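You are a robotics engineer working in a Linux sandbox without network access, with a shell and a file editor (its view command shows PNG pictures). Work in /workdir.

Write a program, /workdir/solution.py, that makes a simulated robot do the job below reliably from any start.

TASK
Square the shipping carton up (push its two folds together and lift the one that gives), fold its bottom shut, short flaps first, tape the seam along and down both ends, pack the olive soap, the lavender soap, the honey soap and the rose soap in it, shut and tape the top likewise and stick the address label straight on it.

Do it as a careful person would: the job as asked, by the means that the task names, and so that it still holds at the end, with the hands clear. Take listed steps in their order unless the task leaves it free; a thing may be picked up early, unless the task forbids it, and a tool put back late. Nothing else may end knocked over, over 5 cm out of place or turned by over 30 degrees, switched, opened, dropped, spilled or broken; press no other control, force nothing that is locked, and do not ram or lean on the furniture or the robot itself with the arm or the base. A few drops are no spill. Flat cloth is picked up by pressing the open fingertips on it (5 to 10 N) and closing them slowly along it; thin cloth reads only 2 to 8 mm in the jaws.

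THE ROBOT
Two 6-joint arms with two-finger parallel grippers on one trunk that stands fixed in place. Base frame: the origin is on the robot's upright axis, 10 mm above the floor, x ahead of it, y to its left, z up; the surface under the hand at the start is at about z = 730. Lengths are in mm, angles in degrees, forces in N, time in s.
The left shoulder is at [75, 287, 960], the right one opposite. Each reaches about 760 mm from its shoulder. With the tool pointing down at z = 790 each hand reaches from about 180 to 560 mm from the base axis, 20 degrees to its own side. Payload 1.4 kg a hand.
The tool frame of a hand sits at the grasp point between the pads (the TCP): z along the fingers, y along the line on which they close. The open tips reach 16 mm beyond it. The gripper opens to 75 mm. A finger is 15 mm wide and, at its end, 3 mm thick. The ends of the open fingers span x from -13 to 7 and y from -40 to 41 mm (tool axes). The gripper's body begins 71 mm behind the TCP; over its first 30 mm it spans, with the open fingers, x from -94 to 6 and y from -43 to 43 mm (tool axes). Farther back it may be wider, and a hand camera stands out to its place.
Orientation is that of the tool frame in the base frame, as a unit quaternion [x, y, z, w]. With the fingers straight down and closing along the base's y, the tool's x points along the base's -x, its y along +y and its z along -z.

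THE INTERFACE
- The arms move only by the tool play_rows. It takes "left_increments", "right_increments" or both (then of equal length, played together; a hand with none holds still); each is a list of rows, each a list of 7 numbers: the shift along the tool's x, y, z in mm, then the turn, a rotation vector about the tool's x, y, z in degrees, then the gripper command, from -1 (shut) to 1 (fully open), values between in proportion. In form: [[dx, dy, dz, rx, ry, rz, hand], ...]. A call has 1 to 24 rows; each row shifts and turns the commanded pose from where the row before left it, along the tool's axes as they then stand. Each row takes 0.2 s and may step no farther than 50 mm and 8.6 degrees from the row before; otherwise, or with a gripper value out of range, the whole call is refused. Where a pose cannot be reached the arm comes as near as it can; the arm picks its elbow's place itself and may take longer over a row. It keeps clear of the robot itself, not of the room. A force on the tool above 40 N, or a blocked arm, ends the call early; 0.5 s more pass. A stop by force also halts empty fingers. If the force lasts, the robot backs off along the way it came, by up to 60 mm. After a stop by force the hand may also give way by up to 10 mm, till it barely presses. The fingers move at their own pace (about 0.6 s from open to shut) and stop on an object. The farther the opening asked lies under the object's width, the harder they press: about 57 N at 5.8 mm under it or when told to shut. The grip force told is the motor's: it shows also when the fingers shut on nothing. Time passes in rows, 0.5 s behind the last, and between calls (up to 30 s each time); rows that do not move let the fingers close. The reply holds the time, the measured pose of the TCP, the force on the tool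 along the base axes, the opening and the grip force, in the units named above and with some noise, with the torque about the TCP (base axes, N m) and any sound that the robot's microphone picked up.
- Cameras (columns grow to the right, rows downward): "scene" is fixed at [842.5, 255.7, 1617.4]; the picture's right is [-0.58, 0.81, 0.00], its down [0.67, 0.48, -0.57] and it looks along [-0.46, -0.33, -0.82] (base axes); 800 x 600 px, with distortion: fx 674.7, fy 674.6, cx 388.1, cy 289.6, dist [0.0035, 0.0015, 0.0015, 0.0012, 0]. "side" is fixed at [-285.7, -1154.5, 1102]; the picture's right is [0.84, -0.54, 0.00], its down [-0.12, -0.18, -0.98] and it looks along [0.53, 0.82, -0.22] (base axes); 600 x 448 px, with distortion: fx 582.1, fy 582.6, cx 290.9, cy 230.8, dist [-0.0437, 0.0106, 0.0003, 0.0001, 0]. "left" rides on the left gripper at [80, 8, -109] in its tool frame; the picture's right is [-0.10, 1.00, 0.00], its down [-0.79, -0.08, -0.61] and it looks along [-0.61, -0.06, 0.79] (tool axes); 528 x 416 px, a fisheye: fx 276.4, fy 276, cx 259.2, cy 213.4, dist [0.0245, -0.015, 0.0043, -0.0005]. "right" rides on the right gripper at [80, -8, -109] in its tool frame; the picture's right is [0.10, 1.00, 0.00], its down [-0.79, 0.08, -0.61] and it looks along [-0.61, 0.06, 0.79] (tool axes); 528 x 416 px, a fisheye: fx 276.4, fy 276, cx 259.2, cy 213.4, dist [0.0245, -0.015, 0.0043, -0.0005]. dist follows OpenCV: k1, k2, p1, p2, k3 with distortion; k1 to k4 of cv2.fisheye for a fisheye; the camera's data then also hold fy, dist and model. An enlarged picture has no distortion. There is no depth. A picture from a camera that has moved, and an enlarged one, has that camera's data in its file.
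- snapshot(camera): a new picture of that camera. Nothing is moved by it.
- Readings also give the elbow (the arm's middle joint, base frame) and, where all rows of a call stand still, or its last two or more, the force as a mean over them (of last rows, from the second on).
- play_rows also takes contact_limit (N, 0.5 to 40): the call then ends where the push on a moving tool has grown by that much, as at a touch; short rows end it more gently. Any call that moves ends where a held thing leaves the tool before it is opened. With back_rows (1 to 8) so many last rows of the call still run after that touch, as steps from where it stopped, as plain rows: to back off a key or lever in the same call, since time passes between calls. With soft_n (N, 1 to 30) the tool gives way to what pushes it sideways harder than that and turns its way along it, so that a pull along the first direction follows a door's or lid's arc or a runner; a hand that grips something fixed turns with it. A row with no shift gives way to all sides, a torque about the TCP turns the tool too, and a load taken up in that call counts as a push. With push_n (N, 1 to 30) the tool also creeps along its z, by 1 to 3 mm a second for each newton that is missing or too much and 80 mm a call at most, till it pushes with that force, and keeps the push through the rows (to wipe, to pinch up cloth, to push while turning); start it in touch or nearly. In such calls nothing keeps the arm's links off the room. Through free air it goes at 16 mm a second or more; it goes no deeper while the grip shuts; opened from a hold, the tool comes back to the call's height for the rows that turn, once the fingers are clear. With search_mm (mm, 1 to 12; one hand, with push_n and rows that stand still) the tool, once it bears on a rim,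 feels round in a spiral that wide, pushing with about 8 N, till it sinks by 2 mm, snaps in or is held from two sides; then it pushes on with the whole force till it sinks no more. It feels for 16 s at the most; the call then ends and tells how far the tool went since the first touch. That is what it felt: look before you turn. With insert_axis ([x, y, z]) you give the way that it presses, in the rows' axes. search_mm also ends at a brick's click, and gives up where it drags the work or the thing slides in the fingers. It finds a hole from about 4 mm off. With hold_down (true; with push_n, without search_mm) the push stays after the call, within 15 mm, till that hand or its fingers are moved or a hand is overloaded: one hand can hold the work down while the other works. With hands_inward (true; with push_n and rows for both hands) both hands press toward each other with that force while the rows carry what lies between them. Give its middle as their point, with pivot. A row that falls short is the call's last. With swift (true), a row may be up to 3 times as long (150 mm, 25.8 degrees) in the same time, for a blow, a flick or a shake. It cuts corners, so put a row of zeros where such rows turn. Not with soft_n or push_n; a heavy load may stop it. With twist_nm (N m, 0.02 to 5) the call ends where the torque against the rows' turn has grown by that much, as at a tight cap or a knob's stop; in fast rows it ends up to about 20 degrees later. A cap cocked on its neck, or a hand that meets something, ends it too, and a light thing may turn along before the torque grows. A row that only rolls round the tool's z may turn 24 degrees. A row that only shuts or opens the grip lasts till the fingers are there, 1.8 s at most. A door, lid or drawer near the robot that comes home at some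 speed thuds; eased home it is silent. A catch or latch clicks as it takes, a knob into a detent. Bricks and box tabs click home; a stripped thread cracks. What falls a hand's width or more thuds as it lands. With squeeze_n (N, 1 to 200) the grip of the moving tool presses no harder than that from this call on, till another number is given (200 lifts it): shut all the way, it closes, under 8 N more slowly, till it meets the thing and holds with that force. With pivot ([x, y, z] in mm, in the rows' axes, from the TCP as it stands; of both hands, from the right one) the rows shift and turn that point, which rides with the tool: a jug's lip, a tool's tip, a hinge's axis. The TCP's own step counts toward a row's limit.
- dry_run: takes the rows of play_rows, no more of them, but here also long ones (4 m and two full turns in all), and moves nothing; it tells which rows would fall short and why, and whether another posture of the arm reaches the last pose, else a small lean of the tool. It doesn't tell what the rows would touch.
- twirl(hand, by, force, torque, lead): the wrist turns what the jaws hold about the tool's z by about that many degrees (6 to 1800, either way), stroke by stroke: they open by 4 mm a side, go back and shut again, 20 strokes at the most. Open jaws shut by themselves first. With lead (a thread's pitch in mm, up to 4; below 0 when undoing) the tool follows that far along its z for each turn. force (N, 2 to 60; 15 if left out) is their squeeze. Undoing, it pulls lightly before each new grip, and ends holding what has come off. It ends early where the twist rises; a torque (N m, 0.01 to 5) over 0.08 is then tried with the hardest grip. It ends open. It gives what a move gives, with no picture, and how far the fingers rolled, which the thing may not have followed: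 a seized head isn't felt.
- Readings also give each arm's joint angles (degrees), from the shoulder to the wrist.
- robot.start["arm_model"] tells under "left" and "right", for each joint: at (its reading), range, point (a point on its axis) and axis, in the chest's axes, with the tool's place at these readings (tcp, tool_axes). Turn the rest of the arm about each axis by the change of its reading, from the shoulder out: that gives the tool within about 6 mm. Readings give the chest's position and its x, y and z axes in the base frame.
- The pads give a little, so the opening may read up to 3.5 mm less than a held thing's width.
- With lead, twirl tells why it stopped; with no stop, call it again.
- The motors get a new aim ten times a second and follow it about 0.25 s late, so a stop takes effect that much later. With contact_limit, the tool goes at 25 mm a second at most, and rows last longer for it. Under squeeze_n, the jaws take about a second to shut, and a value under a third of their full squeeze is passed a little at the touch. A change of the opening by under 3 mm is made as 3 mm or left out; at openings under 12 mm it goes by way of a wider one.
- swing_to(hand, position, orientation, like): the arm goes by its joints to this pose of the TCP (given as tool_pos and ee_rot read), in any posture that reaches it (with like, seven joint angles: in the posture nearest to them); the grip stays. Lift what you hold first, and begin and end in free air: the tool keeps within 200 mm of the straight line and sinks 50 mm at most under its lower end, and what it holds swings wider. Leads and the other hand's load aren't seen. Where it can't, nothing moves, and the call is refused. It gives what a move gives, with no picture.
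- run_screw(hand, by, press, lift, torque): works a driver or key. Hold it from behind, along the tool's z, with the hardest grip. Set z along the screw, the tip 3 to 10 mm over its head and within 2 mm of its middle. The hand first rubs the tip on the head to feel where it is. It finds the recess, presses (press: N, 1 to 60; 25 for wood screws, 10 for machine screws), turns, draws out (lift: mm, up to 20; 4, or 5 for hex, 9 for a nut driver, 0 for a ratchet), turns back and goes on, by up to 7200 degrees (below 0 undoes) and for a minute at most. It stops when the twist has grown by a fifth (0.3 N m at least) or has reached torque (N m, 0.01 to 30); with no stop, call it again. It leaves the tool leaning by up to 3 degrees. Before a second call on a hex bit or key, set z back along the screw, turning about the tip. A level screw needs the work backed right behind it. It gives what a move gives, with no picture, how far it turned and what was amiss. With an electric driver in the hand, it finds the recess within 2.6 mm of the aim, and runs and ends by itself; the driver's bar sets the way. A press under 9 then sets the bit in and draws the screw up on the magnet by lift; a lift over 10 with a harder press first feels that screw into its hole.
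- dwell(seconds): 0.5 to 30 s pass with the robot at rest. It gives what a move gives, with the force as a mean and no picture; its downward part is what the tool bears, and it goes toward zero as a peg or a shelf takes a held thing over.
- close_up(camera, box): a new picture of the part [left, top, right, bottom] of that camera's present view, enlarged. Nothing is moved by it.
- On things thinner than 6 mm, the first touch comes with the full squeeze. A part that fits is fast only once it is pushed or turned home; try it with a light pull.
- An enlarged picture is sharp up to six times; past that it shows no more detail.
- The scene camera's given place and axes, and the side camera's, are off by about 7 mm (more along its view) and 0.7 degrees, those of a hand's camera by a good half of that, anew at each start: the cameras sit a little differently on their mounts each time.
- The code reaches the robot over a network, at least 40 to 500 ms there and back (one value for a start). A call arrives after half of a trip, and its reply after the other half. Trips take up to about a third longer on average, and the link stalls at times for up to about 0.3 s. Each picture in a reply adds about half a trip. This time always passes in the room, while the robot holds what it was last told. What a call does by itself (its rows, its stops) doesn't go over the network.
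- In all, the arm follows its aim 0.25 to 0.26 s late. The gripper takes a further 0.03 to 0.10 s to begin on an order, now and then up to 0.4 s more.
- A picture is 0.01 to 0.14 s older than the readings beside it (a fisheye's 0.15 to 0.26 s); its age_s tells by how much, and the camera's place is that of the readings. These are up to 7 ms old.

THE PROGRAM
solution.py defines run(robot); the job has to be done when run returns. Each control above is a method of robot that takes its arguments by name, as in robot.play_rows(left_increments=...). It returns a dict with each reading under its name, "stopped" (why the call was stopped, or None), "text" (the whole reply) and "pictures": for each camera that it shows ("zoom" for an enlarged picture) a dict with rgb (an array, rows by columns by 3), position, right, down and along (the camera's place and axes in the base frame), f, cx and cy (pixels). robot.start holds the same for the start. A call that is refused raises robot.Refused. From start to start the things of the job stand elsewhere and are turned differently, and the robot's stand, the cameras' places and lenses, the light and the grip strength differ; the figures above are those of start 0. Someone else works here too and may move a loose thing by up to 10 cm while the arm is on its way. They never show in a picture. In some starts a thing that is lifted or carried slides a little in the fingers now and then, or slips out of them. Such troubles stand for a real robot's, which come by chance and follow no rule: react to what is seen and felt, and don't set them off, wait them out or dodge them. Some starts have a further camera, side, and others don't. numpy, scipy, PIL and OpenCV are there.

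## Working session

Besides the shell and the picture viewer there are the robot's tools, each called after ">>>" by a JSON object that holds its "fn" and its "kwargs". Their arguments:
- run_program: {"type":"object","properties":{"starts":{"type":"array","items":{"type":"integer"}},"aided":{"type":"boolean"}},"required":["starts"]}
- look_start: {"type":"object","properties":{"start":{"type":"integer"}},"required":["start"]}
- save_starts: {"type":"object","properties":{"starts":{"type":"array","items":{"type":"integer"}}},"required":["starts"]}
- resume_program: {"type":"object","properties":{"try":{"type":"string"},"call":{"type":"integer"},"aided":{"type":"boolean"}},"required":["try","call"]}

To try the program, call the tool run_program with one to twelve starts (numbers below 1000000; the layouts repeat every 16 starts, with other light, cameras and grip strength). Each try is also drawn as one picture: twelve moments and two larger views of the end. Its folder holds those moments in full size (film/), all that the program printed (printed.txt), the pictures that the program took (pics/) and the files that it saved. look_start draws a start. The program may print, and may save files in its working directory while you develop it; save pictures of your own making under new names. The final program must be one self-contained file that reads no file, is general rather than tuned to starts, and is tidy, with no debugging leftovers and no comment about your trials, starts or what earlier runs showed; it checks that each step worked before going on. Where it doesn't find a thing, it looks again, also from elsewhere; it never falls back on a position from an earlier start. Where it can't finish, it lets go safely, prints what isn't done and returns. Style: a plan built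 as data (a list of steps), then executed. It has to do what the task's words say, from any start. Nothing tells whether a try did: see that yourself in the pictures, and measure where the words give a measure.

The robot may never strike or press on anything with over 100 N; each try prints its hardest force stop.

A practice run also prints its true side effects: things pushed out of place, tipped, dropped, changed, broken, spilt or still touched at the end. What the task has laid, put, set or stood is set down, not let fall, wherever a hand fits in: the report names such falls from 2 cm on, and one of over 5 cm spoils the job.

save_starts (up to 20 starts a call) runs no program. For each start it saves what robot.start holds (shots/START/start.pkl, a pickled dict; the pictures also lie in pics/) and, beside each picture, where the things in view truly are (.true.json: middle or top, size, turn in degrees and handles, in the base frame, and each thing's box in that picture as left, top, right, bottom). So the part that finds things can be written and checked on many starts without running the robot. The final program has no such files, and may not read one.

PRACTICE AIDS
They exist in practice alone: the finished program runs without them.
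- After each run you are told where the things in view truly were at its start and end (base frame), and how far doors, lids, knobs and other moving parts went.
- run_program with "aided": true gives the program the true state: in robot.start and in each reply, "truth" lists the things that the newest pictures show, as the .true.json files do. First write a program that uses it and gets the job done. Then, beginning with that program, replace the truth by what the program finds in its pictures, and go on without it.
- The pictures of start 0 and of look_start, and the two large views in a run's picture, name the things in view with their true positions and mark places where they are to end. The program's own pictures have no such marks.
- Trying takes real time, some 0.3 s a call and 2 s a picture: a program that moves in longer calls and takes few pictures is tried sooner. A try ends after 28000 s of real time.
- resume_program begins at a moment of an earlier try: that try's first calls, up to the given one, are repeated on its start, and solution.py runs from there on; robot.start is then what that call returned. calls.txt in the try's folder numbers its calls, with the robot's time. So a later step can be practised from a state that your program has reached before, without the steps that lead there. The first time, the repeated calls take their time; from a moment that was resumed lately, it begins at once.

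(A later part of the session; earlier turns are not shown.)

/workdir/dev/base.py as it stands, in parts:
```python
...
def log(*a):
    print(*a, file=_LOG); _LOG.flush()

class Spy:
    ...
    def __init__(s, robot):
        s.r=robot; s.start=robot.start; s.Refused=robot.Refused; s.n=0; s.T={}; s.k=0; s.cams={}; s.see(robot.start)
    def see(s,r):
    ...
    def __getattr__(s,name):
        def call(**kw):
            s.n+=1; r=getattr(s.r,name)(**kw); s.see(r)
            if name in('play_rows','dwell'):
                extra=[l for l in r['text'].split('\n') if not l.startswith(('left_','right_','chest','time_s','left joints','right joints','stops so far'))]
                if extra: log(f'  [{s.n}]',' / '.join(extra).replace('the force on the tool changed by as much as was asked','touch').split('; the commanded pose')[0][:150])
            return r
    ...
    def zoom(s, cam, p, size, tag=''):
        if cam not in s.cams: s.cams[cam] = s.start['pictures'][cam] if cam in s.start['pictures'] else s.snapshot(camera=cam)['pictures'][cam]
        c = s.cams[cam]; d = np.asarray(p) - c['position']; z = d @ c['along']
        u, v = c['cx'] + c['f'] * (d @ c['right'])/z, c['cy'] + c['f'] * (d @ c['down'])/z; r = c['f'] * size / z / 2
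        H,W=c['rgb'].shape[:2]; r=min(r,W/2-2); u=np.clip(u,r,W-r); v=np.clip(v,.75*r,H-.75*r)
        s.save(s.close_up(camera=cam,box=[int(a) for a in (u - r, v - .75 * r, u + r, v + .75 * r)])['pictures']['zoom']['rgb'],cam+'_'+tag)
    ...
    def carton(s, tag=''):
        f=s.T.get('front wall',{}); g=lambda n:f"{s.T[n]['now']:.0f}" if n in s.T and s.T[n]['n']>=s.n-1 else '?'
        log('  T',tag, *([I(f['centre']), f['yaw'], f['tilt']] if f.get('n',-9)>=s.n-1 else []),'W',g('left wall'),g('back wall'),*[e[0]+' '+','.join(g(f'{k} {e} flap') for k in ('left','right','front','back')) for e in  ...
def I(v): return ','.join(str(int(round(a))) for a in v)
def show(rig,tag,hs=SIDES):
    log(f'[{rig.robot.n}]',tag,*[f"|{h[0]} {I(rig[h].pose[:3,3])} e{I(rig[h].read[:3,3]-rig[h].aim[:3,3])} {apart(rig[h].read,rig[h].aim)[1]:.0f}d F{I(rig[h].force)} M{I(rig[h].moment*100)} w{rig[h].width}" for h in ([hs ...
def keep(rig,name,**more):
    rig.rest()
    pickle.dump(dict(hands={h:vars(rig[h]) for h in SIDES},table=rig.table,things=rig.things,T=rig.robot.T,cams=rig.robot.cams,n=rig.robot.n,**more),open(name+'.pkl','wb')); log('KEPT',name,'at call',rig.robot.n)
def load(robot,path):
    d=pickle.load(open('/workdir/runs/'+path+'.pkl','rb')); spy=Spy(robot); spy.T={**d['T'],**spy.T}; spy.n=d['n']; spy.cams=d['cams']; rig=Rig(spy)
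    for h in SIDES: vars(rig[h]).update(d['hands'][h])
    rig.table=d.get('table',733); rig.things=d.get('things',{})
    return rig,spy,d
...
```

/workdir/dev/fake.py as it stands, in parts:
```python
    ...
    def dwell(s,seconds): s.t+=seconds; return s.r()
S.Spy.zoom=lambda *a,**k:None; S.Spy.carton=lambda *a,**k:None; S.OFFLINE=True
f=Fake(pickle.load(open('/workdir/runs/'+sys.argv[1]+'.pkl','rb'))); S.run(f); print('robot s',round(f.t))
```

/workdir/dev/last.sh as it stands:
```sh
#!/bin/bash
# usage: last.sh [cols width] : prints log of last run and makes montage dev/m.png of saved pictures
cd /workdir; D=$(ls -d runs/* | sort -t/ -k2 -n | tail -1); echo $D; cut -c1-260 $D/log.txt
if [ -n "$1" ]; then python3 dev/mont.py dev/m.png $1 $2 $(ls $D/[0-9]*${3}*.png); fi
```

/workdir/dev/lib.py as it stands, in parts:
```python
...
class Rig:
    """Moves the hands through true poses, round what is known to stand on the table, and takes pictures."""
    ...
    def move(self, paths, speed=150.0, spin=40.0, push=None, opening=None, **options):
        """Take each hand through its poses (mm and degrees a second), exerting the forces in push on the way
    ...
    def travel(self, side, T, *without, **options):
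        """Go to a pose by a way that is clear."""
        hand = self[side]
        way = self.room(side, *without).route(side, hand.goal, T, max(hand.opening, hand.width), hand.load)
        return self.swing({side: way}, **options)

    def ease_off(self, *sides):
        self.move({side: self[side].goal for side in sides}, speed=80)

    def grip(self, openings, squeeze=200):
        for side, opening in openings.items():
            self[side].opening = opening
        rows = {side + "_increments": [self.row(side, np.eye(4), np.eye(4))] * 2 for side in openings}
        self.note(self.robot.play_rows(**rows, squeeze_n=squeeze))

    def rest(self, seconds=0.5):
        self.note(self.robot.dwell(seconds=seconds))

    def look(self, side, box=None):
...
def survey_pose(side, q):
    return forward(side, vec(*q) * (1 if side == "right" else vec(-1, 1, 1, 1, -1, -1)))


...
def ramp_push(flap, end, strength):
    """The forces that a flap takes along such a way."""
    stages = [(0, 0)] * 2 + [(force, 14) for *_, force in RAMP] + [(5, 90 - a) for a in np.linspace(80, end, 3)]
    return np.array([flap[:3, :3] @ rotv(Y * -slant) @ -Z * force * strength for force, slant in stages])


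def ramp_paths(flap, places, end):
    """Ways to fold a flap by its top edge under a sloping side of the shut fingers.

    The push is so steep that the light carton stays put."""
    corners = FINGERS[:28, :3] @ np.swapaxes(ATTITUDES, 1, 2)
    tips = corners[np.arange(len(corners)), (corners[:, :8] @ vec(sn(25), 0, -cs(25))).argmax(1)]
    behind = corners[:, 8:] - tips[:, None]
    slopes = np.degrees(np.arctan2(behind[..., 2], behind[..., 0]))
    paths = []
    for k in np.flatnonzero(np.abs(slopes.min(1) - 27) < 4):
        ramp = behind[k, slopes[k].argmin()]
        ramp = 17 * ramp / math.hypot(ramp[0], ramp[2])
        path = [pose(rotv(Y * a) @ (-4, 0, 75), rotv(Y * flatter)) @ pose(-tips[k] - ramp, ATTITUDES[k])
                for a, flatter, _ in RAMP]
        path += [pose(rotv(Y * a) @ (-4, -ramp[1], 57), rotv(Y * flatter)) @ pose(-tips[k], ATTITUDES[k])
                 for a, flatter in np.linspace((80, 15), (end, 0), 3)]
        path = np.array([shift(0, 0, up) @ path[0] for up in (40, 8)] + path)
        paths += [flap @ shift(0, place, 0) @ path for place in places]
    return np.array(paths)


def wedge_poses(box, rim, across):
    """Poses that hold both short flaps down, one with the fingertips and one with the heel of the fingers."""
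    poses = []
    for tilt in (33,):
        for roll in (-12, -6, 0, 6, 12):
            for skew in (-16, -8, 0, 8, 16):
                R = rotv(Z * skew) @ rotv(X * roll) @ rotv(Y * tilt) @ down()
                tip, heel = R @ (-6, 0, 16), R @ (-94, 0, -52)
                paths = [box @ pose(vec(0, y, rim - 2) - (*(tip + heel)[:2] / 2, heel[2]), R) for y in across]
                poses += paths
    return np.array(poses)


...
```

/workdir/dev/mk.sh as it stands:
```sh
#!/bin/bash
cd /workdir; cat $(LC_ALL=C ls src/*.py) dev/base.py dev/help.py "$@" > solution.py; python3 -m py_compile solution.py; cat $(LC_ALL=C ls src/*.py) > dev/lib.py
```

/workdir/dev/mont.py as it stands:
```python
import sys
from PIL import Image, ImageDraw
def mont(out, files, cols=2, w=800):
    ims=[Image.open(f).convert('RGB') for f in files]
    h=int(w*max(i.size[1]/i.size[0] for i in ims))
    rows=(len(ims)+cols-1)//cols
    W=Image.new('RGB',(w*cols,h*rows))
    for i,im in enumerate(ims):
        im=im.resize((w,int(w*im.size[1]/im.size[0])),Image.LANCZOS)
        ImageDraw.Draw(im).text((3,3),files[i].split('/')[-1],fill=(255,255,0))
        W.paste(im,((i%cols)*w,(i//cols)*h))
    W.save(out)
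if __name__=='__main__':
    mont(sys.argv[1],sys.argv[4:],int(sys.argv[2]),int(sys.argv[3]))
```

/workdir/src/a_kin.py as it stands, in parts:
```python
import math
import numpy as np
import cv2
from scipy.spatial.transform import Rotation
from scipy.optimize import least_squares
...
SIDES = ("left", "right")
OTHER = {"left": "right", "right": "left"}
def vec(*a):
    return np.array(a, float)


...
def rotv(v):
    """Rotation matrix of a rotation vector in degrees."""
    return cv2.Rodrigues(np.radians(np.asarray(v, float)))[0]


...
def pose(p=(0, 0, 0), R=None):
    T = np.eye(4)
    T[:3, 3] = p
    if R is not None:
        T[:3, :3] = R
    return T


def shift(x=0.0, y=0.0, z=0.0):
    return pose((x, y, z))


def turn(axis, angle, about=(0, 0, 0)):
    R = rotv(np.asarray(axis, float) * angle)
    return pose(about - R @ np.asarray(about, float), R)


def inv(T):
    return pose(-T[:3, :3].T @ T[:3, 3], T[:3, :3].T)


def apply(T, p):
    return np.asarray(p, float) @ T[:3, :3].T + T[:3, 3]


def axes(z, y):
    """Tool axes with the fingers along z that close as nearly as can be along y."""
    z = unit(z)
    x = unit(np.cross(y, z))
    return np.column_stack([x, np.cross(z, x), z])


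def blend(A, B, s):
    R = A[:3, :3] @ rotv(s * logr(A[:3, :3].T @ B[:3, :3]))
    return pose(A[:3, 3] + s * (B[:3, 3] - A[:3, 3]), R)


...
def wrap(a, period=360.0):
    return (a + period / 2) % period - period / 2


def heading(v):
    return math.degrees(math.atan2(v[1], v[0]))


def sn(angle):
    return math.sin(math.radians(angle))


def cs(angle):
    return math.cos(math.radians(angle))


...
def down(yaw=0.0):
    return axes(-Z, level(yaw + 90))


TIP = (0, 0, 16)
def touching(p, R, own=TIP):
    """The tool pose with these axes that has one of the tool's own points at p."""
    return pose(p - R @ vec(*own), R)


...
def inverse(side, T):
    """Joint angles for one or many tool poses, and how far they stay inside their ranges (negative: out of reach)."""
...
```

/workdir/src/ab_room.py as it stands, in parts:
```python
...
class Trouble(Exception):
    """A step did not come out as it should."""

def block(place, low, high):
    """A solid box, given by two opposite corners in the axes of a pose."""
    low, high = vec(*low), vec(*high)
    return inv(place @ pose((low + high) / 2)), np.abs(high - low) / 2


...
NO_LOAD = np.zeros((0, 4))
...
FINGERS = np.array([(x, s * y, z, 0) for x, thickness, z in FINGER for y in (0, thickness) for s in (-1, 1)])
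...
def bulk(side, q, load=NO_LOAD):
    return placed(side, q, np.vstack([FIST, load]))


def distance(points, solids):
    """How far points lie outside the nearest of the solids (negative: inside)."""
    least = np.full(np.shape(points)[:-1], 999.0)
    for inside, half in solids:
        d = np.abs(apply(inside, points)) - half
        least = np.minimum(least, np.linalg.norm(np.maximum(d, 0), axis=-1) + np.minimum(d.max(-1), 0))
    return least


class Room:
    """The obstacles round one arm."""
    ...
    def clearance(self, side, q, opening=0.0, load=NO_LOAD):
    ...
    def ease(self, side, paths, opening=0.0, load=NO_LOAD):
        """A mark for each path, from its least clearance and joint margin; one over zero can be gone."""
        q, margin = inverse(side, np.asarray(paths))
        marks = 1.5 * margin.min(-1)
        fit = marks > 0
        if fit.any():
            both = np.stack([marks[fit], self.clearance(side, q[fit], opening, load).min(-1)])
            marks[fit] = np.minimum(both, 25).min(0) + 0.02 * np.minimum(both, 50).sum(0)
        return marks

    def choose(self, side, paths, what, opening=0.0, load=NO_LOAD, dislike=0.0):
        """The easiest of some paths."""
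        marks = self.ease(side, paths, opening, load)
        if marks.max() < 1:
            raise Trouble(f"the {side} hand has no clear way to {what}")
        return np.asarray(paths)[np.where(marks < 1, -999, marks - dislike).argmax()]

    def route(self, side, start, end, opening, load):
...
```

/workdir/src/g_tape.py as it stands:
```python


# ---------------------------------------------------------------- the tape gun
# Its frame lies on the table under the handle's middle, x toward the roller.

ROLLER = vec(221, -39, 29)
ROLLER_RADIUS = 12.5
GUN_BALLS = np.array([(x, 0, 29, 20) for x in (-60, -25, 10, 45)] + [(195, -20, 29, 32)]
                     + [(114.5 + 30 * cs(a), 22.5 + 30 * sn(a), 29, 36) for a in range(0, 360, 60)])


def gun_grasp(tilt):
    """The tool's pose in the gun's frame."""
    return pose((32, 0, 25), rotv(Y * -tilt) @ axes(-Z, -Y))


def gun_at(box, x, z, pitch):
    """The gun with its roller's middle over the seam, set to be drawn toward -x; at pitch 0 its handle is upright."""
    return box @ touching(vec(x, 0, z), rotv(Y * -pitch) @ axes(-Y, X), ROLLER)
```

```bash
cd /workdir && mkdir -p old && cp src/f_flaps.py src/g_tape.py old/ && python3 - <<'E'
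import re
p='src/ab_room.py'; s=open(p).read()
s=s.replace('''    def choose(self, side, paths, what, opening=0.0, load=NO_LOAD, dislike=0.0):
        """The easiest of some paths."""
        marks = self.ease(side, paths, opening, load)
        if marks.max() < 1:
            raise Trouble(f"the {side} hand has no clear way to {what}")
        return np.asarray(paths)[np.where(marks < 1, -999, marks - dislike).argmax()]
''','''    def choose(self, side, paths, what, opening=0.0, load=NO_LOAD, dislike=0.0, until=None):
        """The easiest of some paths, judged up to a pose."""
        paths = np.asarray(paths)
        marks = self.ease(side, paths[:, :until], opening, load)
        if marks.max() < 1:
            raise Trouble(f"the {side} hand has no clear way to {what}")
        return paths[np.where(marks < 1, -999, marks - dislike).argmax()]
''')
s=s.replace("marks[fit] = np.minimum(both, 25).min(0) + 0.02 * np.minimum(both, 50).sum(0)","marks[fit] = np.minimum(both, 18).min(0) + 0.1 * np.minimum(both, 30).min(0) + 0.02 * np.minimum(both, 50).sum(0)")
s=s.replace('''def distance(points, solids):''','''def sweep(side, poses, load=NO_LOAD):
    centres, radii = bulk(side, inverse(side, np.array(poses))[0], load)
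    return centres.reshape(-1, 3), np.tile(radii, len(centres))


def hidden(eyes, points, balls):
    """Whether a ball lies between each eye and each point."""
    line = points - eyes[..., None, :]
    off = balls[0] - eyes[..., None, :]
    length = (line**2).sum(-1)[..., None]
    both = line @ np.swapaxes(off, -1, -2)
    s = np.clip(both / length, 0, 1)
    return ((off**2).sum(-1)[..., None, :] - 2 * s * both + s * s * length < balls[1]**2).any(-1)


def distance(points, solids):''')
open(p,'w').write(s)
p='src/a_kin.py'; s=open(p).read()
s=s.replace("import math\n","import math\nfrom itertools import product\n\n",1)
open(p,'w').write(s)
E
cat > src/e_job.py <<'E'


# ---------------------------------------------------------------- what is known of the work

SIGHTS = np.array([turn(Z, way) @ turn(X, -90 - steep) @ turn(Z, roll) @ shift(0, 0, -1) @ turn(X, -14)
                   for way in range(0, 360, 15) for steep in (30, 42, 54, 66, 78) for roll in range(-90, 91, 30)])


class Job:
    def __init__(self, robot):
        self.rig = Rig(robot)
        self.box, self.rim, self.flaps = None, None, [0, 0, 0, 0]
        self.gun = self.gun_home = None

    def watch(self, side, points, steep=60, far=380):
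        """Bring a hand's camera to where it sees some points well."""
        rig, hand = self.rig, self.rig[side]
        room = rig.room(side)
        cameras = np.concatenate([SIGHTS] * 3)
        reach = np.repeat(vec(1, 0.85, 1.2) * far, len(SIGHTS))
        slopes = np.degrees(np.arcsin(cameras[:, 2, 3]))
        cameras[:, :3, 3] = np.mean(points, 0) + cameras[:, :3, 3] * reach[:, None]
        poses = cameras @ inv(hand.mount)
        q, margin = inverse(side, poses)
        dislike = np.abs(q - hand.joints).max(1) / 30 + np.abs(slopes - steep) / 4 + np.abs(reach - far) / 40
        fit = margin > 4
        dislike = dislike[fit] + 20 * hidden(cameras[fit, :3, 3], np.array(points), room.other).mean(1)
        dislike += np.maximum(0, 45 - room.clearance(side, q[fit], 75)) / 3
        rig.travel(side, room.choose(side, poses[fit, None], "a good view", 75, dislike=dislike)[0])
        if hand.opening < 70:
            rig.grip({side: 75})
        rig.rest()

    def free(self, side):
        """Take a hand up and out of the other's way."""
        poses = [survey_pose(side, (a, b, 110, 65, 0, 0)) for a in (0, -20, -40) for b in (-10, -30)]
        hand = self.rig[side]
        self.rig.travel(side, self.rig.room(side).choose(side, np.array(poses)[:, None], "its rest", 75, hand.load,
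                                                         np.arange(6.0))[0])

    def note_box(self, box=None, flaps=None):
        self.box = self.box if box is None else box
        self.flaps = self.flaps if flaps is None else list(flaps)
        self.rig.things["carton"] = carton_solids(self.box, self.rim, self.flaps)

    def see_box(self, *sides):
        self.note_box()
        corners = apply(self.box, [(x, y, self.rim) for x in (-110, 0, 110) for y in (-75, 75)])
        views = []
        for side in sides:
            self.watch(side, corners)
            views.append(self.rig.look(side))
        self.note_box(*fit_box(self, views))

    def see_gun(self):
        self.watch("right", apply(self.gun, [(-70, 0, 30), (110, 20, 50), (200, -20, 30)]), 70, 350)
        self.gun = fit_gun(self, [self.rig.look("right")])
        self.rig.things["gun"] = gun_solids(self.gun)
E
cat > src/f_flaps.py <<'E'


# ---------------------------------------------------------------- the standing carton and its flaps
# Its frame lies on the table under its middle, x along the seam. Flaps 0 to 3 stand at +x, +y, -x and -y.

RIM_BOTTOM_UP, RIM_UPRIGHT = 167.0, 95.0  # heights of the long flaps' upper creases
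ATTITUDES = np.array([rotv(Z * way) @ rotv(Y * -tilt) @ rotv(Z * (roll - way)) @ down()
                      for tilt in range(12, 76, 8) for way in range(0, 360, 15) for roll in range(0, 360, 15)])
RAMP = ((0, 0, 7.5), (12, 0, 7), (26, 2, 5.5), (40, 6, 4.5), (55, 11, 4), (68, 15, 4))  # flap angle, hand's turn, force


def flap_frame(box, k, rim):
    """The middle of a flap's crease, x inward and z up."""
    return box @ turn(Z, 180 + 90 * k) @ (shift(-75, 0, rim) if k % 2 else shift(-110, 0, rim - 4))


def carton_solids(box, rim, angles):
    return [block(box, (-114, -79, 0), (114, 79, rim))] + [
        block(flap_frame(box, k, rim) @ turn(Y, angle), (-6, -half, 0), (2, half, 75))
        for k, (angle, half) in enumerate(zip(angles, (72, 107) * 2))]


def ramp_push(flap, end, strength):
    """The forces that a flap takes along such a way."""
    stages = [(0, 0)] * 2 + [(force, 14) for *_, force in RAMP] + [(5, 90 - a) for a in np.linspace(80, end, 3)]
    return np.array([flap[:3, :3] @ rotv(Y * -slant) @ -Z * force * strength for force, slant in stages])


def ramp_paths(flap, places, end):
    """Ways to fold a flap by its top edge under a sloping side of the shut fingers.

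    The push is so steep that the light carton stays put."""
    corners = FINGERS[:28, :3] @ np.swapaxes(ATTITUDES, 1, 2)
    tips = corners[np.arange(len(corners)), (corners[:, :8] @ vec(sn(25), 0, -cs(25))).argmax(1)]
    behind = corners[:, 8:] - tips[:, None]
    slopes = np.degrees(np.arctan2(behind[..., 2], behind[..., 0]))
    paths = []
    for k in np.flatnonzero(np.abs(slopes.min(1) - 27) < 4):
        ramp = behind[k, slopes[k].argmin()]
        ramp = 17 * ramp / math.hypot(ramp[0], ramp[2])
        path = [pose(rotv(Y * a) @ (-4, 0, 75), rotv(Y * flatter)) @ pose(-tips[k] - ramp, ATTITUDES[k])
                for a, flatter, _ in RAMP]
        path += [pose(rotv(Y * a) @ (-4, -ramp[1], 57), rotv(Y * flatter)) @ pose(-tips[k], ATTITUDES[k])
                 for a, flatter in np.linspace((80, 15), (end, 0), 3)]
        path = np.array([shift(0, 0, up) @ path[0] for up in (40, 8)] + path)
        paths += [flap @ shift(0, place, 0) @ path for place in places]
    return np.array(paths)


class Ramp:
    """One hand's way over one flap."""

    def __init__(self, job, side, k, places, end, strength, solids, until=None):
        self.rig, self.side, self.done = job.rig, side, 1
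        flap = flap_frame(job.box, k, job.rim)
        paths = ramp_paths(flap, places, end)
        self.path = job.rig.room(side, "carton", more=solids).choose(side, paths, "a flap", until=until,
                                                                     dislike=8 * paths[:, 0, 2, 2])
        self.forces = ramp_push(flap, end, strength)
        job.rig[side].opening = 0
        job.rig.travel(side, self.path[0])

    def go(self, until=11):
        part = slice(self.done, until)
        self.rig.move({self.side: self.path[part]}, speed=40, push={self.side: (self.forces[part], TIP)})
        self.done = until


def astride(box, rim, k, angle, roll, place, tilt):
    """The tool with a standing flap between its pads."""
    return flap_frame(box, k, rim) @ turn(Y, angle) @ touching(vec(-2, place, 48), rotv(X * tilt) @ axes(-Z, roll * X))


def set_box(job, target):
    """Slide the open carton to where both hands work well on it."""
    rig = job.rig
    ways = [(k, roll, place, tilt) for k in (1, 3) for roll in (1, -1) for place in (0, -35, 35) for tilt in range(-45, 46, 15)]
    grasps = np.array([astride(np.eye(4), job.rim, way[0], job.flaps[way[0]], *way[1:]) for way in ways])
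    stops = [shift(0, 0, 55) @ job.box] + [blend(job.box, target, s) for s in (0, 0.5, 1)] + [shift(0, 0, 55) @ target]
    paths = np.array(stops) @ grasps[:, None]
    dislike = vec(*(abs(place) / 15 + abs(tilt) / 15 for *_, place, tilt in ways))
    shorts = carton_solids(job.box, job.rim, job.flaps)[1::2]
    marks = np.array([np.minimum(Room(rig.table, rig.solids("carton")).ease(side, paths, 46),
                                 Room(rig.table, shorts).ease(side, paths[:, :2], 46)) for side in SIDES])
    if marks.max() < 1:
        raise Trouble("no hand can slide the carton")
    best = np.unravel_index(np.where(marks < 1, -99, marks - dislike).argmax(), marks.shape)
    side, path = SIDES[best[0]], paths[best[1]]
    job.free(OTHER[side])
    rig[side].opening = 46
    rig.travel(side, path[0])
    rig.move({side: path[1]}, speed=80)
    rig.grip({side: 0})
    rig.move({side: [shift(0, 0, 3) @ path[2], path[3]]}, speed=80, spin=25)
    rig.grip({side: 36})
    rig.move({side: path[4]})
    job.box = target
    job.see_box(side)


def fold_short(job, k):
    rig = job.rig
    solids = carton_solids(job.box, job.rim, job.flaps)
    ahead = solids[3] if k == 0 else block(job.box, (60, -79, 0), (114, 79, job.rim - 4))
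    job.free("left")
    Ramp(job, "right", k, (0,) if k == 0 else (-15, 0), 118, 1.0, [solids[2], solids[4], ahead]).go()
    rig.rest(1.5)
    rig.move({"right": shift(0, 0, 70) @ rig["right"].goal})
    job.flaps[k] = 75
    job.see_box("right")
    if job.flaps[k] < 55:
        raise Trouble("a short flap has not taken its fold")


def wedge_poses(box, rim):
    """Poses that hold both short flaps down, one with the fingertips and one with the heel of the fingers."""
    poses = []
    for roll, skew in product(range(-12, 25, 6), range(-24, 17, 8)):
        R = rotv(Z * skew) @ rotv(X * roll) @ rotv(Y * 33) @ down()
        tip, heel = R @ (-6, 0, 16), R @ (-94, 0, -52)
        poses += [box @ pose(vec(0, y, rim - 2) - (*(tip + heel)[:2] / 2, heel[2]), R) for y in range(15, 41, 5)]
    return np.array(poses)


def fold_long(job):
    rig, rim = job.rig, job.rim
    poses = wedge_poses(job.box, rim)
    beside = carton_solids(job.box, rim, (90, -8, 90, 45))[2::2]
    wedge = rig.room("right", "carton", more=beside).choose("right", np.stack([shift(0, 0, 90) @ poses, poses], 1),
                                                            "the short flaps", dislike=8 * poses[:, 2, 2])
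    rig["right"].opening = 0
    rig.travel("right", wedge[0])
    rig.move({"right": wedge[1]}, speed=60, push={"right": (-6 * Z, (-50, 0, -18))})
    DEV(job, "wedge")
    body = block(job.box, (-114, -79, 0), (114, 79, rim - 25))
    near = Ramp(job, "left", 3, (70, 85), 90, 1.4, [rig.things["carton"][2], body], 7)
    near.go(7)
    DEV(job, "near55")
    rig.move({"right": wedge[0]}, speed=80)
    rig.move({"right": shift(0, -120, 0) @ wedge[0]})
    near.go()
    job.flaps = [90, 0, 90, 90]
    job.see_box("right")
    body = block(job.box, (-114, -79, 0), (114, 79, rim - 25))
    Ramp(job, "right", 1, (20, 40), 90, 1.4, [body]).go()
    DEV(job, "both")
    rig.rest(1.0)
    rig.move({side: shift(0, 0, 80) @ rig[side].goal for side in SIDES}, speed=80)
    job.note_box(flaps=(88, 53, 88, 53))
    job.free("right")
    job.see_box("left")
    if min(job.flaps[1::2]) < 40:
        raise Trouble("a long flap has not taken its fold")
E
cat > dev/stand.py <<'E'

# dev stand-ins for perception, by the truth
def fresh(spy):
    if globals().get('OFFLINE'): return {}
    spy.close_up(camera='scene',box=[0,0,spy.start['pictures']['scene']['rgb'].shape[1]-1,spy.start['pictures']['scene']['rgb'].shape[0]-1]) if False else spy.snapshot(camera='scene')
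    return {n:t for n,t in spy.T.items() if t['n']>spy.moved}
def true_box(job):
    T=fresh(job.rig.robot); zt=job.rig.table
    if 'front wall' not in T: return None
    up='bottom' if job.rim>130 else 'top'; f=T['front wall']; B=job.box
    yaw=heading(B[:3,0]); yaw+=wrap(f['yaw']-yaw,180); R=rotv(Z*yaw)
    c=None
    for a,b in (('left wall','right wall'),('front wall','back wall')):
        if a in T and b in T: c=(vec(*T[a]['centre'])+T[b]['centre'])/2
    for a,b in (('left','right'),('front','back')):
        a,b=f'{a} {up} flap',f'{b} {up} flap'
        if a in T and b in T: c=(vec(*T[a]['pivot'])+T[b]['pivot'])/2
    if c is None: return None
    B=pose((c[0],c[1],zt),R); A=list(job.flaps)
    for n,t in T.items():
        if up+' flap' in n: A[int(round(heading(apply(inv(B),t['pivot']))/90))%4]=t['now']
    return B,A
def record(job,kind,views,**more):
    if globals().get('OFFLINE'): return
    spy=job.rig.robot; V=[]
    for v in views: d=dict(vars(v)); d['rgb']=cv2.imencode('.png',v.rgb)[1]; V.append(d)
    state={k:v for k,v in vars(job).items() if k not in('rig','views')}
    pickle.dump(dict(kind=kind,views=V,T={n:t for n,t in spy.T.items() if t['n']>spy.moved},allT=spy.T,state=state,table=job.rig.table,things=job.rig.things,hands={h:vars(job.rig[h]) for h in SIDES},**more),open(f'rec_{spy.n:04d}_{kind}.pkl','wb'))
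def fit_box(job,views):
    r=true_box(job); record(job,'box',views,true=r)
    if r is None:
        if not globals().get('OFFLINE'): log('  NO TRUTH for box')
        return job.box,job.flaps
    log(f'  [{job.rig.robot.n}] box',I(r[0][:2,3]),round(heading(r[0][:3,0])),'moved',I((inv(job.box)@r[0])[:2,3]),'flaps',I(r[1])); return r
def fit_gun(job,views):
    t=job.rig.robot.T['red tape gun']; G=pose((*t['handles'][0][:2],job.rig.table),rotv(Z*t['yaw'])); record(job,'gun',views,true=G); return G
PICS=True
def DEV(job,tag,hs=(),p=None,size=450,cam='scene'):
    rig=job.rig; show(rig,tag,hs)
    if PICS: rig.robot.zoom(cam,apply(job.box,(0,0,job.rim or 50)) if p is None else p,size,tag.split()[0]); rig.robot.carton()
def keep_job(job,name):
    keep(job.rig,name,state={k:v for k,v in vars(job).items() if k not in('rig','views')})
def load_job(robot,path):
    rig,spy,d=load(robot,path); job=Job(spy); job.rig=rig; vars(job).update(d.get('state',{})); return job,rig,spy,d
E
python3 - <<'E'
p='/workdir/dev/base.py'; s=open(p).read()
s=s.replace("s.cams={}; s.see","s.cams={}; s.moved=-1; s.see").replace("            if name in('play_rows','dwell'):\n","            if name=='play_rows': s.moved=s.n\n            if name in('play_rows','dwell'):\n")
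open(p,'w').write(s)
p='/workdir/dev/fake.py'; s=open(p).read()
s=s.replace("S.OFFLINE=True","S.OFFLINE=True; S.Rig.look=lambda *a,**k:None")
open(p,'w').write(s)
E
sed -i 's#dev/base.py dev/help.py#dev/base.py dev/stand.py#' dev/mk.sh
```

```text
(no output)
```

```bash
cd /workdir && cat > src/g_tape.py <<'E'


# ---------------------------------------------------------------- the tape gun
# Its frame lies on the table under the handle's middle, x toward the roller.

ROLLER = vec(221, -39, 29)
ROLLER_RADIUS = 12.5
GUN_BALLS = np.array([(x, 0, 29, 20) for x in (-60, -25, 10, 45)] + [(195, -20, 29, 32)]
                     + [(114.5 + 30 * cs(a), 22.5 + 30 * sn(a), 29, 36) for a in range(0, 360, 60)])
GUN_GRASP = pose((32, 0, 25), rotv(Y * -20) @ axes(-Z, -Y))


def gun_solids(gun):
    return [block(gun, (-74, -12, 13), (55, 12, 45)), block(gun, (55, -50, 0), (234, 78, 55))]


def gun_at(box, x, z, pitch):
    """The gun with its roller's middle over the seam, set to be drawn toward -x; at pitch 0 its handle is upright."""
    return box @ touching(vec(x, 0, z), rotv(Y * -pitch) @ axes(-Y, X), ROLLER)


def take_gun(job):
    rig, hand = job.rig, job.rig["right"]
    job.see_gun()
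    hand.opening = 60
    rig.travel("right", shift(0, 0, 70) @ job.gun @ GUN_GRASP)
    rig.move({"right": job.gun @ GUN_GRASP}, speed=80)
    rig.grip({"right": 0})
    if not 17 < hand.width < 27:
        raise Trouble("the tape gun is not in the fingers")
    del rig.things["gun"]
    job.held = inv(GUN_GRASP)
    hand.burden = (4.2 * Z, apply(job.held, (100, 10, 27)))
    rig.move({"right": shift(0, 0, 150) @ hand.goal}, speed=100)
    hand.load = np.c_[apply(job.held, GUN_BALLS[:, :3]), GUN_BALLS[:, 3]]


def put_gun_back(job):
    rig, hand = job.rig, job.rig["right"]
    home = job.gun_home @ inv(job.held)
    rig.travel("right", shift(0, 0, 90) @ home)
    rig.move({"right": shift(0, 0, 15) @ home}, speed=80)
    rig.move({"right": home}, speed=30)
    hand.burden, hand.load = (np.zeros(3), TIP), NO_LOAD
    rig.move({"right": home})
    rig.grip({"right": 60})
    rig.move({"right": shift(0, 0, 80) @ home})
    job.gun, job.held = job.gun_home, None
    rig.things["gun"] = gun_solids(job.gun)


def tape(job):
    rig, left = job.rig, job.rig["left"]
    top = job.box @ shift(0, 0, job.rim + 4)
    along, wall, r = top[:3, 0], 114 + ROLLER_RADIUS, ROLLER_RADIUS

    def draw(stops, force=np.zeros(3), speed=50):
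        rig.move({"right": [gun_at(top, *stop) @ inv(job.held) for stop in stops]}, speed=speed,
                 push={"right": (force, apply(job.held, ROLLER))})

    def dev(tag):
        p = apply(rig["right"].pose @ job.held, ROLLER)
        DEV(job, tag + ' roller ' + I(apply(inv(top), p)), 'right', p, 330)

    hold = [top @ touching(vec(-80, 0, up), rotv(Y * -40) @ axes(-Z, Y)) for up in (60, 30, 0)]
    left.opening = 64
    rig.travel("left", hold[0])
    rig.move({"left": hold[1]}, speed=50)
    for force in (14, 22):
        rig.move({"left": hold[2]}, speed=40, push={"left": (-force * Z, TIP)})
    job.note_box(flaps=(90, 90, 90, 90))
    rig.travel("right", gun_at(top, wall + 25, -55, -15) @ inv(job.held))
    draw([(wall, -55, -15)])
    draw([(wall, -55, -15), (wall, -12, -15)], -4 * along, 40)
    dev('wall')
    draw([(wall - 3, -10, -15), (wall - 5, 4, -10), (110, 10, 0)])
    draw([(104, r, 5), (10, r, 15)], -6 * Z)
    dev('half')

    ending = [gun_at(top, *stop) for stop in ((10, r, 15), (-40, r, 35), (-90, r, 52), (-wall, 0, 55), (-wall, -55, 55))]
    room = Room(rig.table, rig.solids("carton") + [s for gun in ending for s in gun_solids(gun)],
                sweep("right", ending @ inv(job.held)))
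    ways = list(product((-85, -70, -55, -40), (35, 45, 55, 65), range(-75, 1, 15), range(0, 360, 30)))
    braces = np.array([top @ touching(vec(x, 58, 0), rotv(Z * way) @ rotv(Y * -tilt) @ down(roll)) for x, tilt, way, roll in ways])
    low = (FINGERS[:, :3] @ braces[:, 2, :3].T).min(0) - 16 * braces[:, 2, 2]
    braces[:, 2, 3] -= low
    brace = room.choose("left", np.stack([shift(0, 0, 40) @ braces, braces], 1), "the carton's corner",
                        dislike=vec(*(tilt / 10 - x / 30 for x, tilt, *_ in ways)) + 50 * (low < -6))
    log('brace', I(apply(inv(top) @ brace[1], TIP)), I((inv(top) @ brace[1])[:3, 2] * 100), I((inv(top) @ brace[1])[:3, 0] * 100), room.ease('left', [brace]))
    rig.ease_off("left")
    rig.move({"left": pose(-40 * along) @ hold[0]})
    left.opening = 0
    rig.travel("left", brace[0])
    rig.move({"left": brace[1]}, speed=50)
    rig.move({"left": brace[1]}, push={"left": (-20 * Z, TIP)})
    draw([(-40, r, 35), (-90, r, 52)], -6 * Z)
    dev('end')
    draw([(-108, r, 54), (-wall + 2, 6, 55), (-wall - 2, -12, 55)])
    dev('round')
    draw([(-wall, -12, 55), (-wall, -55, 55)], 4 * along, 40)
    dev('down')
    draw([(-wall, -55, 30)], 2 * along)
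    dev('turned')
    draw([(-wall - 40, -55, 15)])
    dev('off')
    rig.ease_off("left")
    rig.move({"left": brace[0]})
    job.free("left")
    draw([(-wall - 40, 40, 15)], speed=120)
E
cat > dev/exp.py <<'E'
def run(robot):
    job,rig,spy,d=load_job(robot,'034_start7/set'); job.rim=RIM_BOTTOM_UP; job.note_box(d['B'],[0]*4)
    job.gun=job.gun_home=pose((383,-501,733),rotv(Z*11)); rig.things['gun']=gun_solids(job.gun)
    set_box(job,pose((420,-150,733),rotv(Z*-52)))
    fold_short(job,0); fold_short(job,2); fold_long(job); keep_job(job,'gable')
    take_gun(job); tape(job); put_gun_back(job); job.see_box('right','left'); keep_job(job,'taped')
E
dev/mk.sh dev/exp.py && time python3 dev/fake.py 034_start7/set
```

```text
[250] wedge
[253] near55
[262] both
KEPT gable at call 269Traceback (most recent call last):
  File "/workdir/dev/fake.py", line 20, in <module>
    f=Fake(pickle.load(open('/workdir/runs/'+sys.argv[1]+'.pkl','rb'))); S.run(f); print('robot s',round(f.t))
                                                                         ~~~~~^^^
  File "/workdir/solution.py", line 1154, in run
    take_gun(job); tape(job); put_gun_back(job); job.see_box('right','left'); keep_job(job,'taped')
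    ~~~~~~~~^^^^^
  File "/workdir/solution.py", line 970, in take_gun
    raise Trouble("the tape gun is not in the fingers")
solution.Trouble: the tape gun is not in the fingers

real	0m2.163s
user	0m2.235s
sys	0m0.111s
```

```bash
cd /workdir && python3 - <<'E'
import re,glob
# one helper for checks; the offline dry run ignores them
p='src/ab_room.py'; s=open(p).read()
s=s.replace('''def block(place''','''def check(fact, otherwise):
    if not fact:
        raise Trouble(otherwise)


def block(place''',1); open(p,'w').write(s)
p='src/g_tape.py'; s=open(p).read()
s=s.replace('''    if not 17 < hand.width < 27:
        raise Trouble("the tape gun is not in the fingers")''','''    check(17 < hand.width < 27, "the tape gun is not in the fingers")'''); open(p,'w').write(s)
p='src/f_flaps.py'; s=open(p).read()
s=s.replace('''    if job.flaps[k] < 55:
        raise Trouble("a short flap has not taken its fold")''','''    check(job.flaps[k] > 55, "a short flap has not taken its fold")''')
s=s.replace('''    if min(job.flaps[1::2]) < 40:
        raise Trouble("a long flap has not taken its fold")''','''    check(min(job.flaps[1::2]) > 40, "a long flap has not taken its fold")'''); open(p,'w').write(s)
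p='dev/fake.py'; s=open(p).read()
s=s.replace("S.OFFLINE=True;","S.OFFLINE=True; S.check=lambda *a:None;"); open(p,'w').write(s)
E
dev/mk.sh dev/exp.py && time python3 dev/fake.py 034_start7/set | cut -c1-120
```

```text
[250] wedge
[253] near55
[262] both
KEPT gable at call 269
[285] wall roller 63,-7,17 |r 533,-291,1074 e0,0,0 0d F0,0,0 M0,0,0 w0.0
[287] half roller 7,-14,2 |r 418,-149,1098 e0,0,0 0d F0,0,0 M0,0,0 w0.0
brace -40,58,5 71,-41,-57 -68,-18,-71 [21.8]
[293] end roller -107,6,0 |r 289,28,1060 e0,0,0 0d F0,0,0 M0,0,0 w0.0
[294] round roller -121,0,3 |r 265,54,1044 e0,0,0 0d F0,0,0 M0,0,0 w0.0
[295] down roller -81,-27,-19 |r 271,32,999 e0,0,0 0d F0,0,0 M0,0,0 w0.0
[296] turned roller -99,5,-34 |r 317,-10,1048 e0,0,0 0d F0,0,0 M0,0,0 w0.0
[297] off roller -170,27,-32 |r 321,-2,1065 e0,0,0 0d F0,0,0 M0,0,0 w0.0
KEPT taped at call 315
robot s 189
real	0m2.913s
user	0m2.968s
sys	0m0.148s
```

>>> {"fn": "resume_program", "kwargs": {"try": "034_start7", "call": 219, "aided": true}}

```text
start 7: the program ran to its end; ended at 580 s after 121 calls; force stops 0; side effects: none; picture: runs/043_start7/film.png
truly, at the start (base frame, mm): shipping carton middle [412.0, -76.0, 735.0], turned -89.0 degrees; olive soap middle [323.0, 152.0, 750.0], turned 177.0 degrees; shipping carton inside top [372.0, -76.0, 812.0], turned -89.0 degrees; lavender soap middle [348.0, 287.0, 750.0], turned -26.0 degrees; honey soap middle [444.0, 115.0, 750.0], turned -3.0 degrees; rose soap middle [493.0, 283.0, 750.0], turned -161.0 degrees; address label middle [551.0, 151.0, 808.0], turned -89.0 degrees; shipping carton left bottom flap middle [331.0, -42.0, 742.0], turned to 0.0 degrees (shut 90.0, open 0.0); shipping carton front bottom flap middle [328.0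, -77.0, 735.0], turned to 0.0 degrees (shut 90.0, open 0.0); shipping carton left wall middle [411.0, -41.0, 742.0], turned to 2.0 degrees (shut 90.0, open 0.0); shipping carton back bottom flap middle [330.0, -227.0, 744.0], turned to 0.0 degrees (shut 90.0, open 0.0); shipping carton left top flap middle [491.0, -39.0, 742.0], turned to 0.0 degrees (shut 90.0, open 0.0); label feeder middle [589.0, 152.0, 771.0], turned -89.0 degrees; shipping carton back wall middle [414.0, -226.0, 744.0], turned to 178.0 degrees (shut 90.0, open 0.0); shipping carton front top flap middle [496.0, -74.0, 735.0], turned to 0.0 degrees (shut 90.0, open 0.0); shipping carton right bottom flap middle [335.0, -262.0, 738.0], turned to -0.0 degrees (shut 90.0, open 0.0)
truly, at the end (base frame, mm): shipping carton middle [365.0, -175.0, 855.0], turned -57.0 degrees; olive soap middle [323.0, 152.0, 750.0], turned 177.0 degrees; shipping carton inside top [429.0, -133.0, 894.0], turned -57.0 degrees; lavender soap middle [348.0, 287.0, 750.0], turned -26.0 degrees; honey soap middle [444.0, 115.0, 750.0], turned -3.0 degrees; rose soap middle [493.0, 283.0, 750.0], turned -161.0 degrees; address label middle [551.0, 151.0, 808.0], turned -89.0 degrees; shipping carton left bottom flap middle [389.0, -74.0, 897.0], turned to 90.0 degrees (shut 90.0, open 0.0); shipping carton front bottom flap middle [397.0, -154.0, 900.0], turned to 90.3 degrees (shut 90.0, open 0.0); shipping carton left wall middle [370.0, -42.0, 855.0], turned to 87.4 degrees (shut 90.0, open 0.0); shipping carton back bottom flap middle [465.0, -117.0, 900.0], turned to 90.3 degrees (shut 90.0, open 0.0); shipping carton right bottom flap middle [473.0, -196.0, 897.0], turned to 90.0 degrees (shut 90.0, open 0.0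); shipping carton back wall middle [497.0, -96.0, 855.0], turned to 92.6 degrees (shut 90.0, open 0.0); shipping carton right wall middle [492.0, -229.0, 855.0], turned to 87.4 degrees (shut 90.0, open 0.0); shipping carton left top flap middle [370.0, -42.0, 775.0], turned to 1.2 degrees (shut 90.0, open 0.0); shipping carton front top flap middle [365.0, -174.0, 771.0], turned to 0.7 degrees (shut 90.0, open 0.0)
truly, parts that move: shipping carton left bottom flap turns from 90 (shut) to 0 (open) degrees: 0 at the start, 0 to 126.9 on the way, 90 at the end; shipping carton front bottom flap turns from 90 (shut) to 0 (open) degrees: 0 at the start, -0.1 to 90.3 on the way, 90.3 at the end; shipping carton left wall turns from 90 (shut) to 0 (open) degrees: 2 at the start, 2 to 88.5 on the way, 87.4 at the end; shipping carton back bottom flap turns from 90 (shut) to 0 (open) degrees: 0 at the start, -1.5 to 90.3 on the way, 90.3 at the end; shipping carton left top flap turns from 90 (shut) to 0 (open) degrees: 0 at the start, 0 to 1.2 on the way, 1.2 at the end; shipping carton back wall turns from 90 (shut) to 0 (open) degrees: 178 at the start, 91.5 to 178 on the way, 92.6 at the end; shipping carton front top flap turns from 90 (shut) to 0 (open) degrees: 0 at the start, -3.9 to 1.3 on the way, 0.7 at the end; shipping carton right bottom flap turns from 90 (shut) to 0 (open) degrees: -0 at the start, -0 to 128.9 on the way, 90 at the end
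```

```bash
cd /workdir && dev/last.sh 4 400
```

```text
runs/043_start7
  [231] box 434,-150 -51 moved 8,11 flaps 0,0,0,0
  [242] box 429,-139 -54 moved -11,3 flaps 73,-2,0,0
  [254] box 427,-135 -54 moved -4,1 flaps 73,-2,71,0
[256] wedge
  T  363,-178,855 -54.0 90 W 87 93 b 111,99,-0,-2 t 1,?,?,1
[261] near55
  T  364,-178,855 -54.0 90 W 87 93 b 111,99,63,-2 t 1,?,?,1
  [270] box 432,-136 -54 moved 4,3 flaps 90,-2,90,90
[273] both
  T  372,-177,855 -54.0 90 W 88 92 b 90,90,90,90 t 1,?,?,5
  [282] box 431,-135 -57 moved -2,0 flaps 89,50,89,53
KEPT gable at call 283
  [300] heard: rip
[300] wall roller 118,-4,-11 |r 545,-307,1065 e14,-19,-8 10d F2,-4,-6 M-70,-54,-1 w22.0
  T  365,-174,855 -57.0 90 W 87 93 b 90,90,90,90 t 1,?,?,1
  [303] heard: rip, rip
[303] half roller 18,-3,10 |r 432,-132,1106 e3,2,9 3d F3,0,4 M-19,7,2 w22.0
  T  365,-174,855 -57.0 90 W 87 93 b 90,90,90,90 t 1,?,?,1
brace -70,58,5 71,-41,-57 -68,-18,-71 [21.8]
  [310] heard: rip, rip, rip
[310] end roller -92,-3,6 |r 314,49,1057 e-1,-5,-4 5d F0,-2,1 M-43,-25,-2 w22.0
  T  365,-174,855 -57.0 90 W 87 93 b 90,90,90,90 t 1,?,?,1
[312] round roller -128,-1,-11 |r 291,87,1032 e-3,5,-12 2d F-1,0,-2 M17,20,5 w22.0
  T  365,-174,855 -57.0 90 W 87 93 b 90,90,90,90 t 1,?,?,1
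  [314] heard: rip, rip
[314] down roller -122,-4,-54 |r 292,82,987 e-7,23,-12 10d F-4,4,-2 M74,50,-6 w22.0
  T  365,-174,855 -57.0 90 W 87 93 b 90,90,90,90 t 1,?,?,1
  [316] heard: snap
[316] turned roller -129,7,-52 |r 333,27,1035 e-8,15,-12 5d F-2,5,-3 M52,38,-10 w22.0
  T  365,-175,855 -57.0 90 W 87 93 b 90,90,90,90 t 1,?,?,1
[318] off roller -170,10,-51 |r 338,20,1046 e-7,0,-18 3d F1,2,-3 M10,7,-2 w22.0
  T  365,-174,855 -57.0 90 W 87 93 b 90,90,90,90 t 1,?,?,1
  [339] box 431,-136 -57 moved 0,0 flaps 90,90,90,90
KEPT taped at call 340
```

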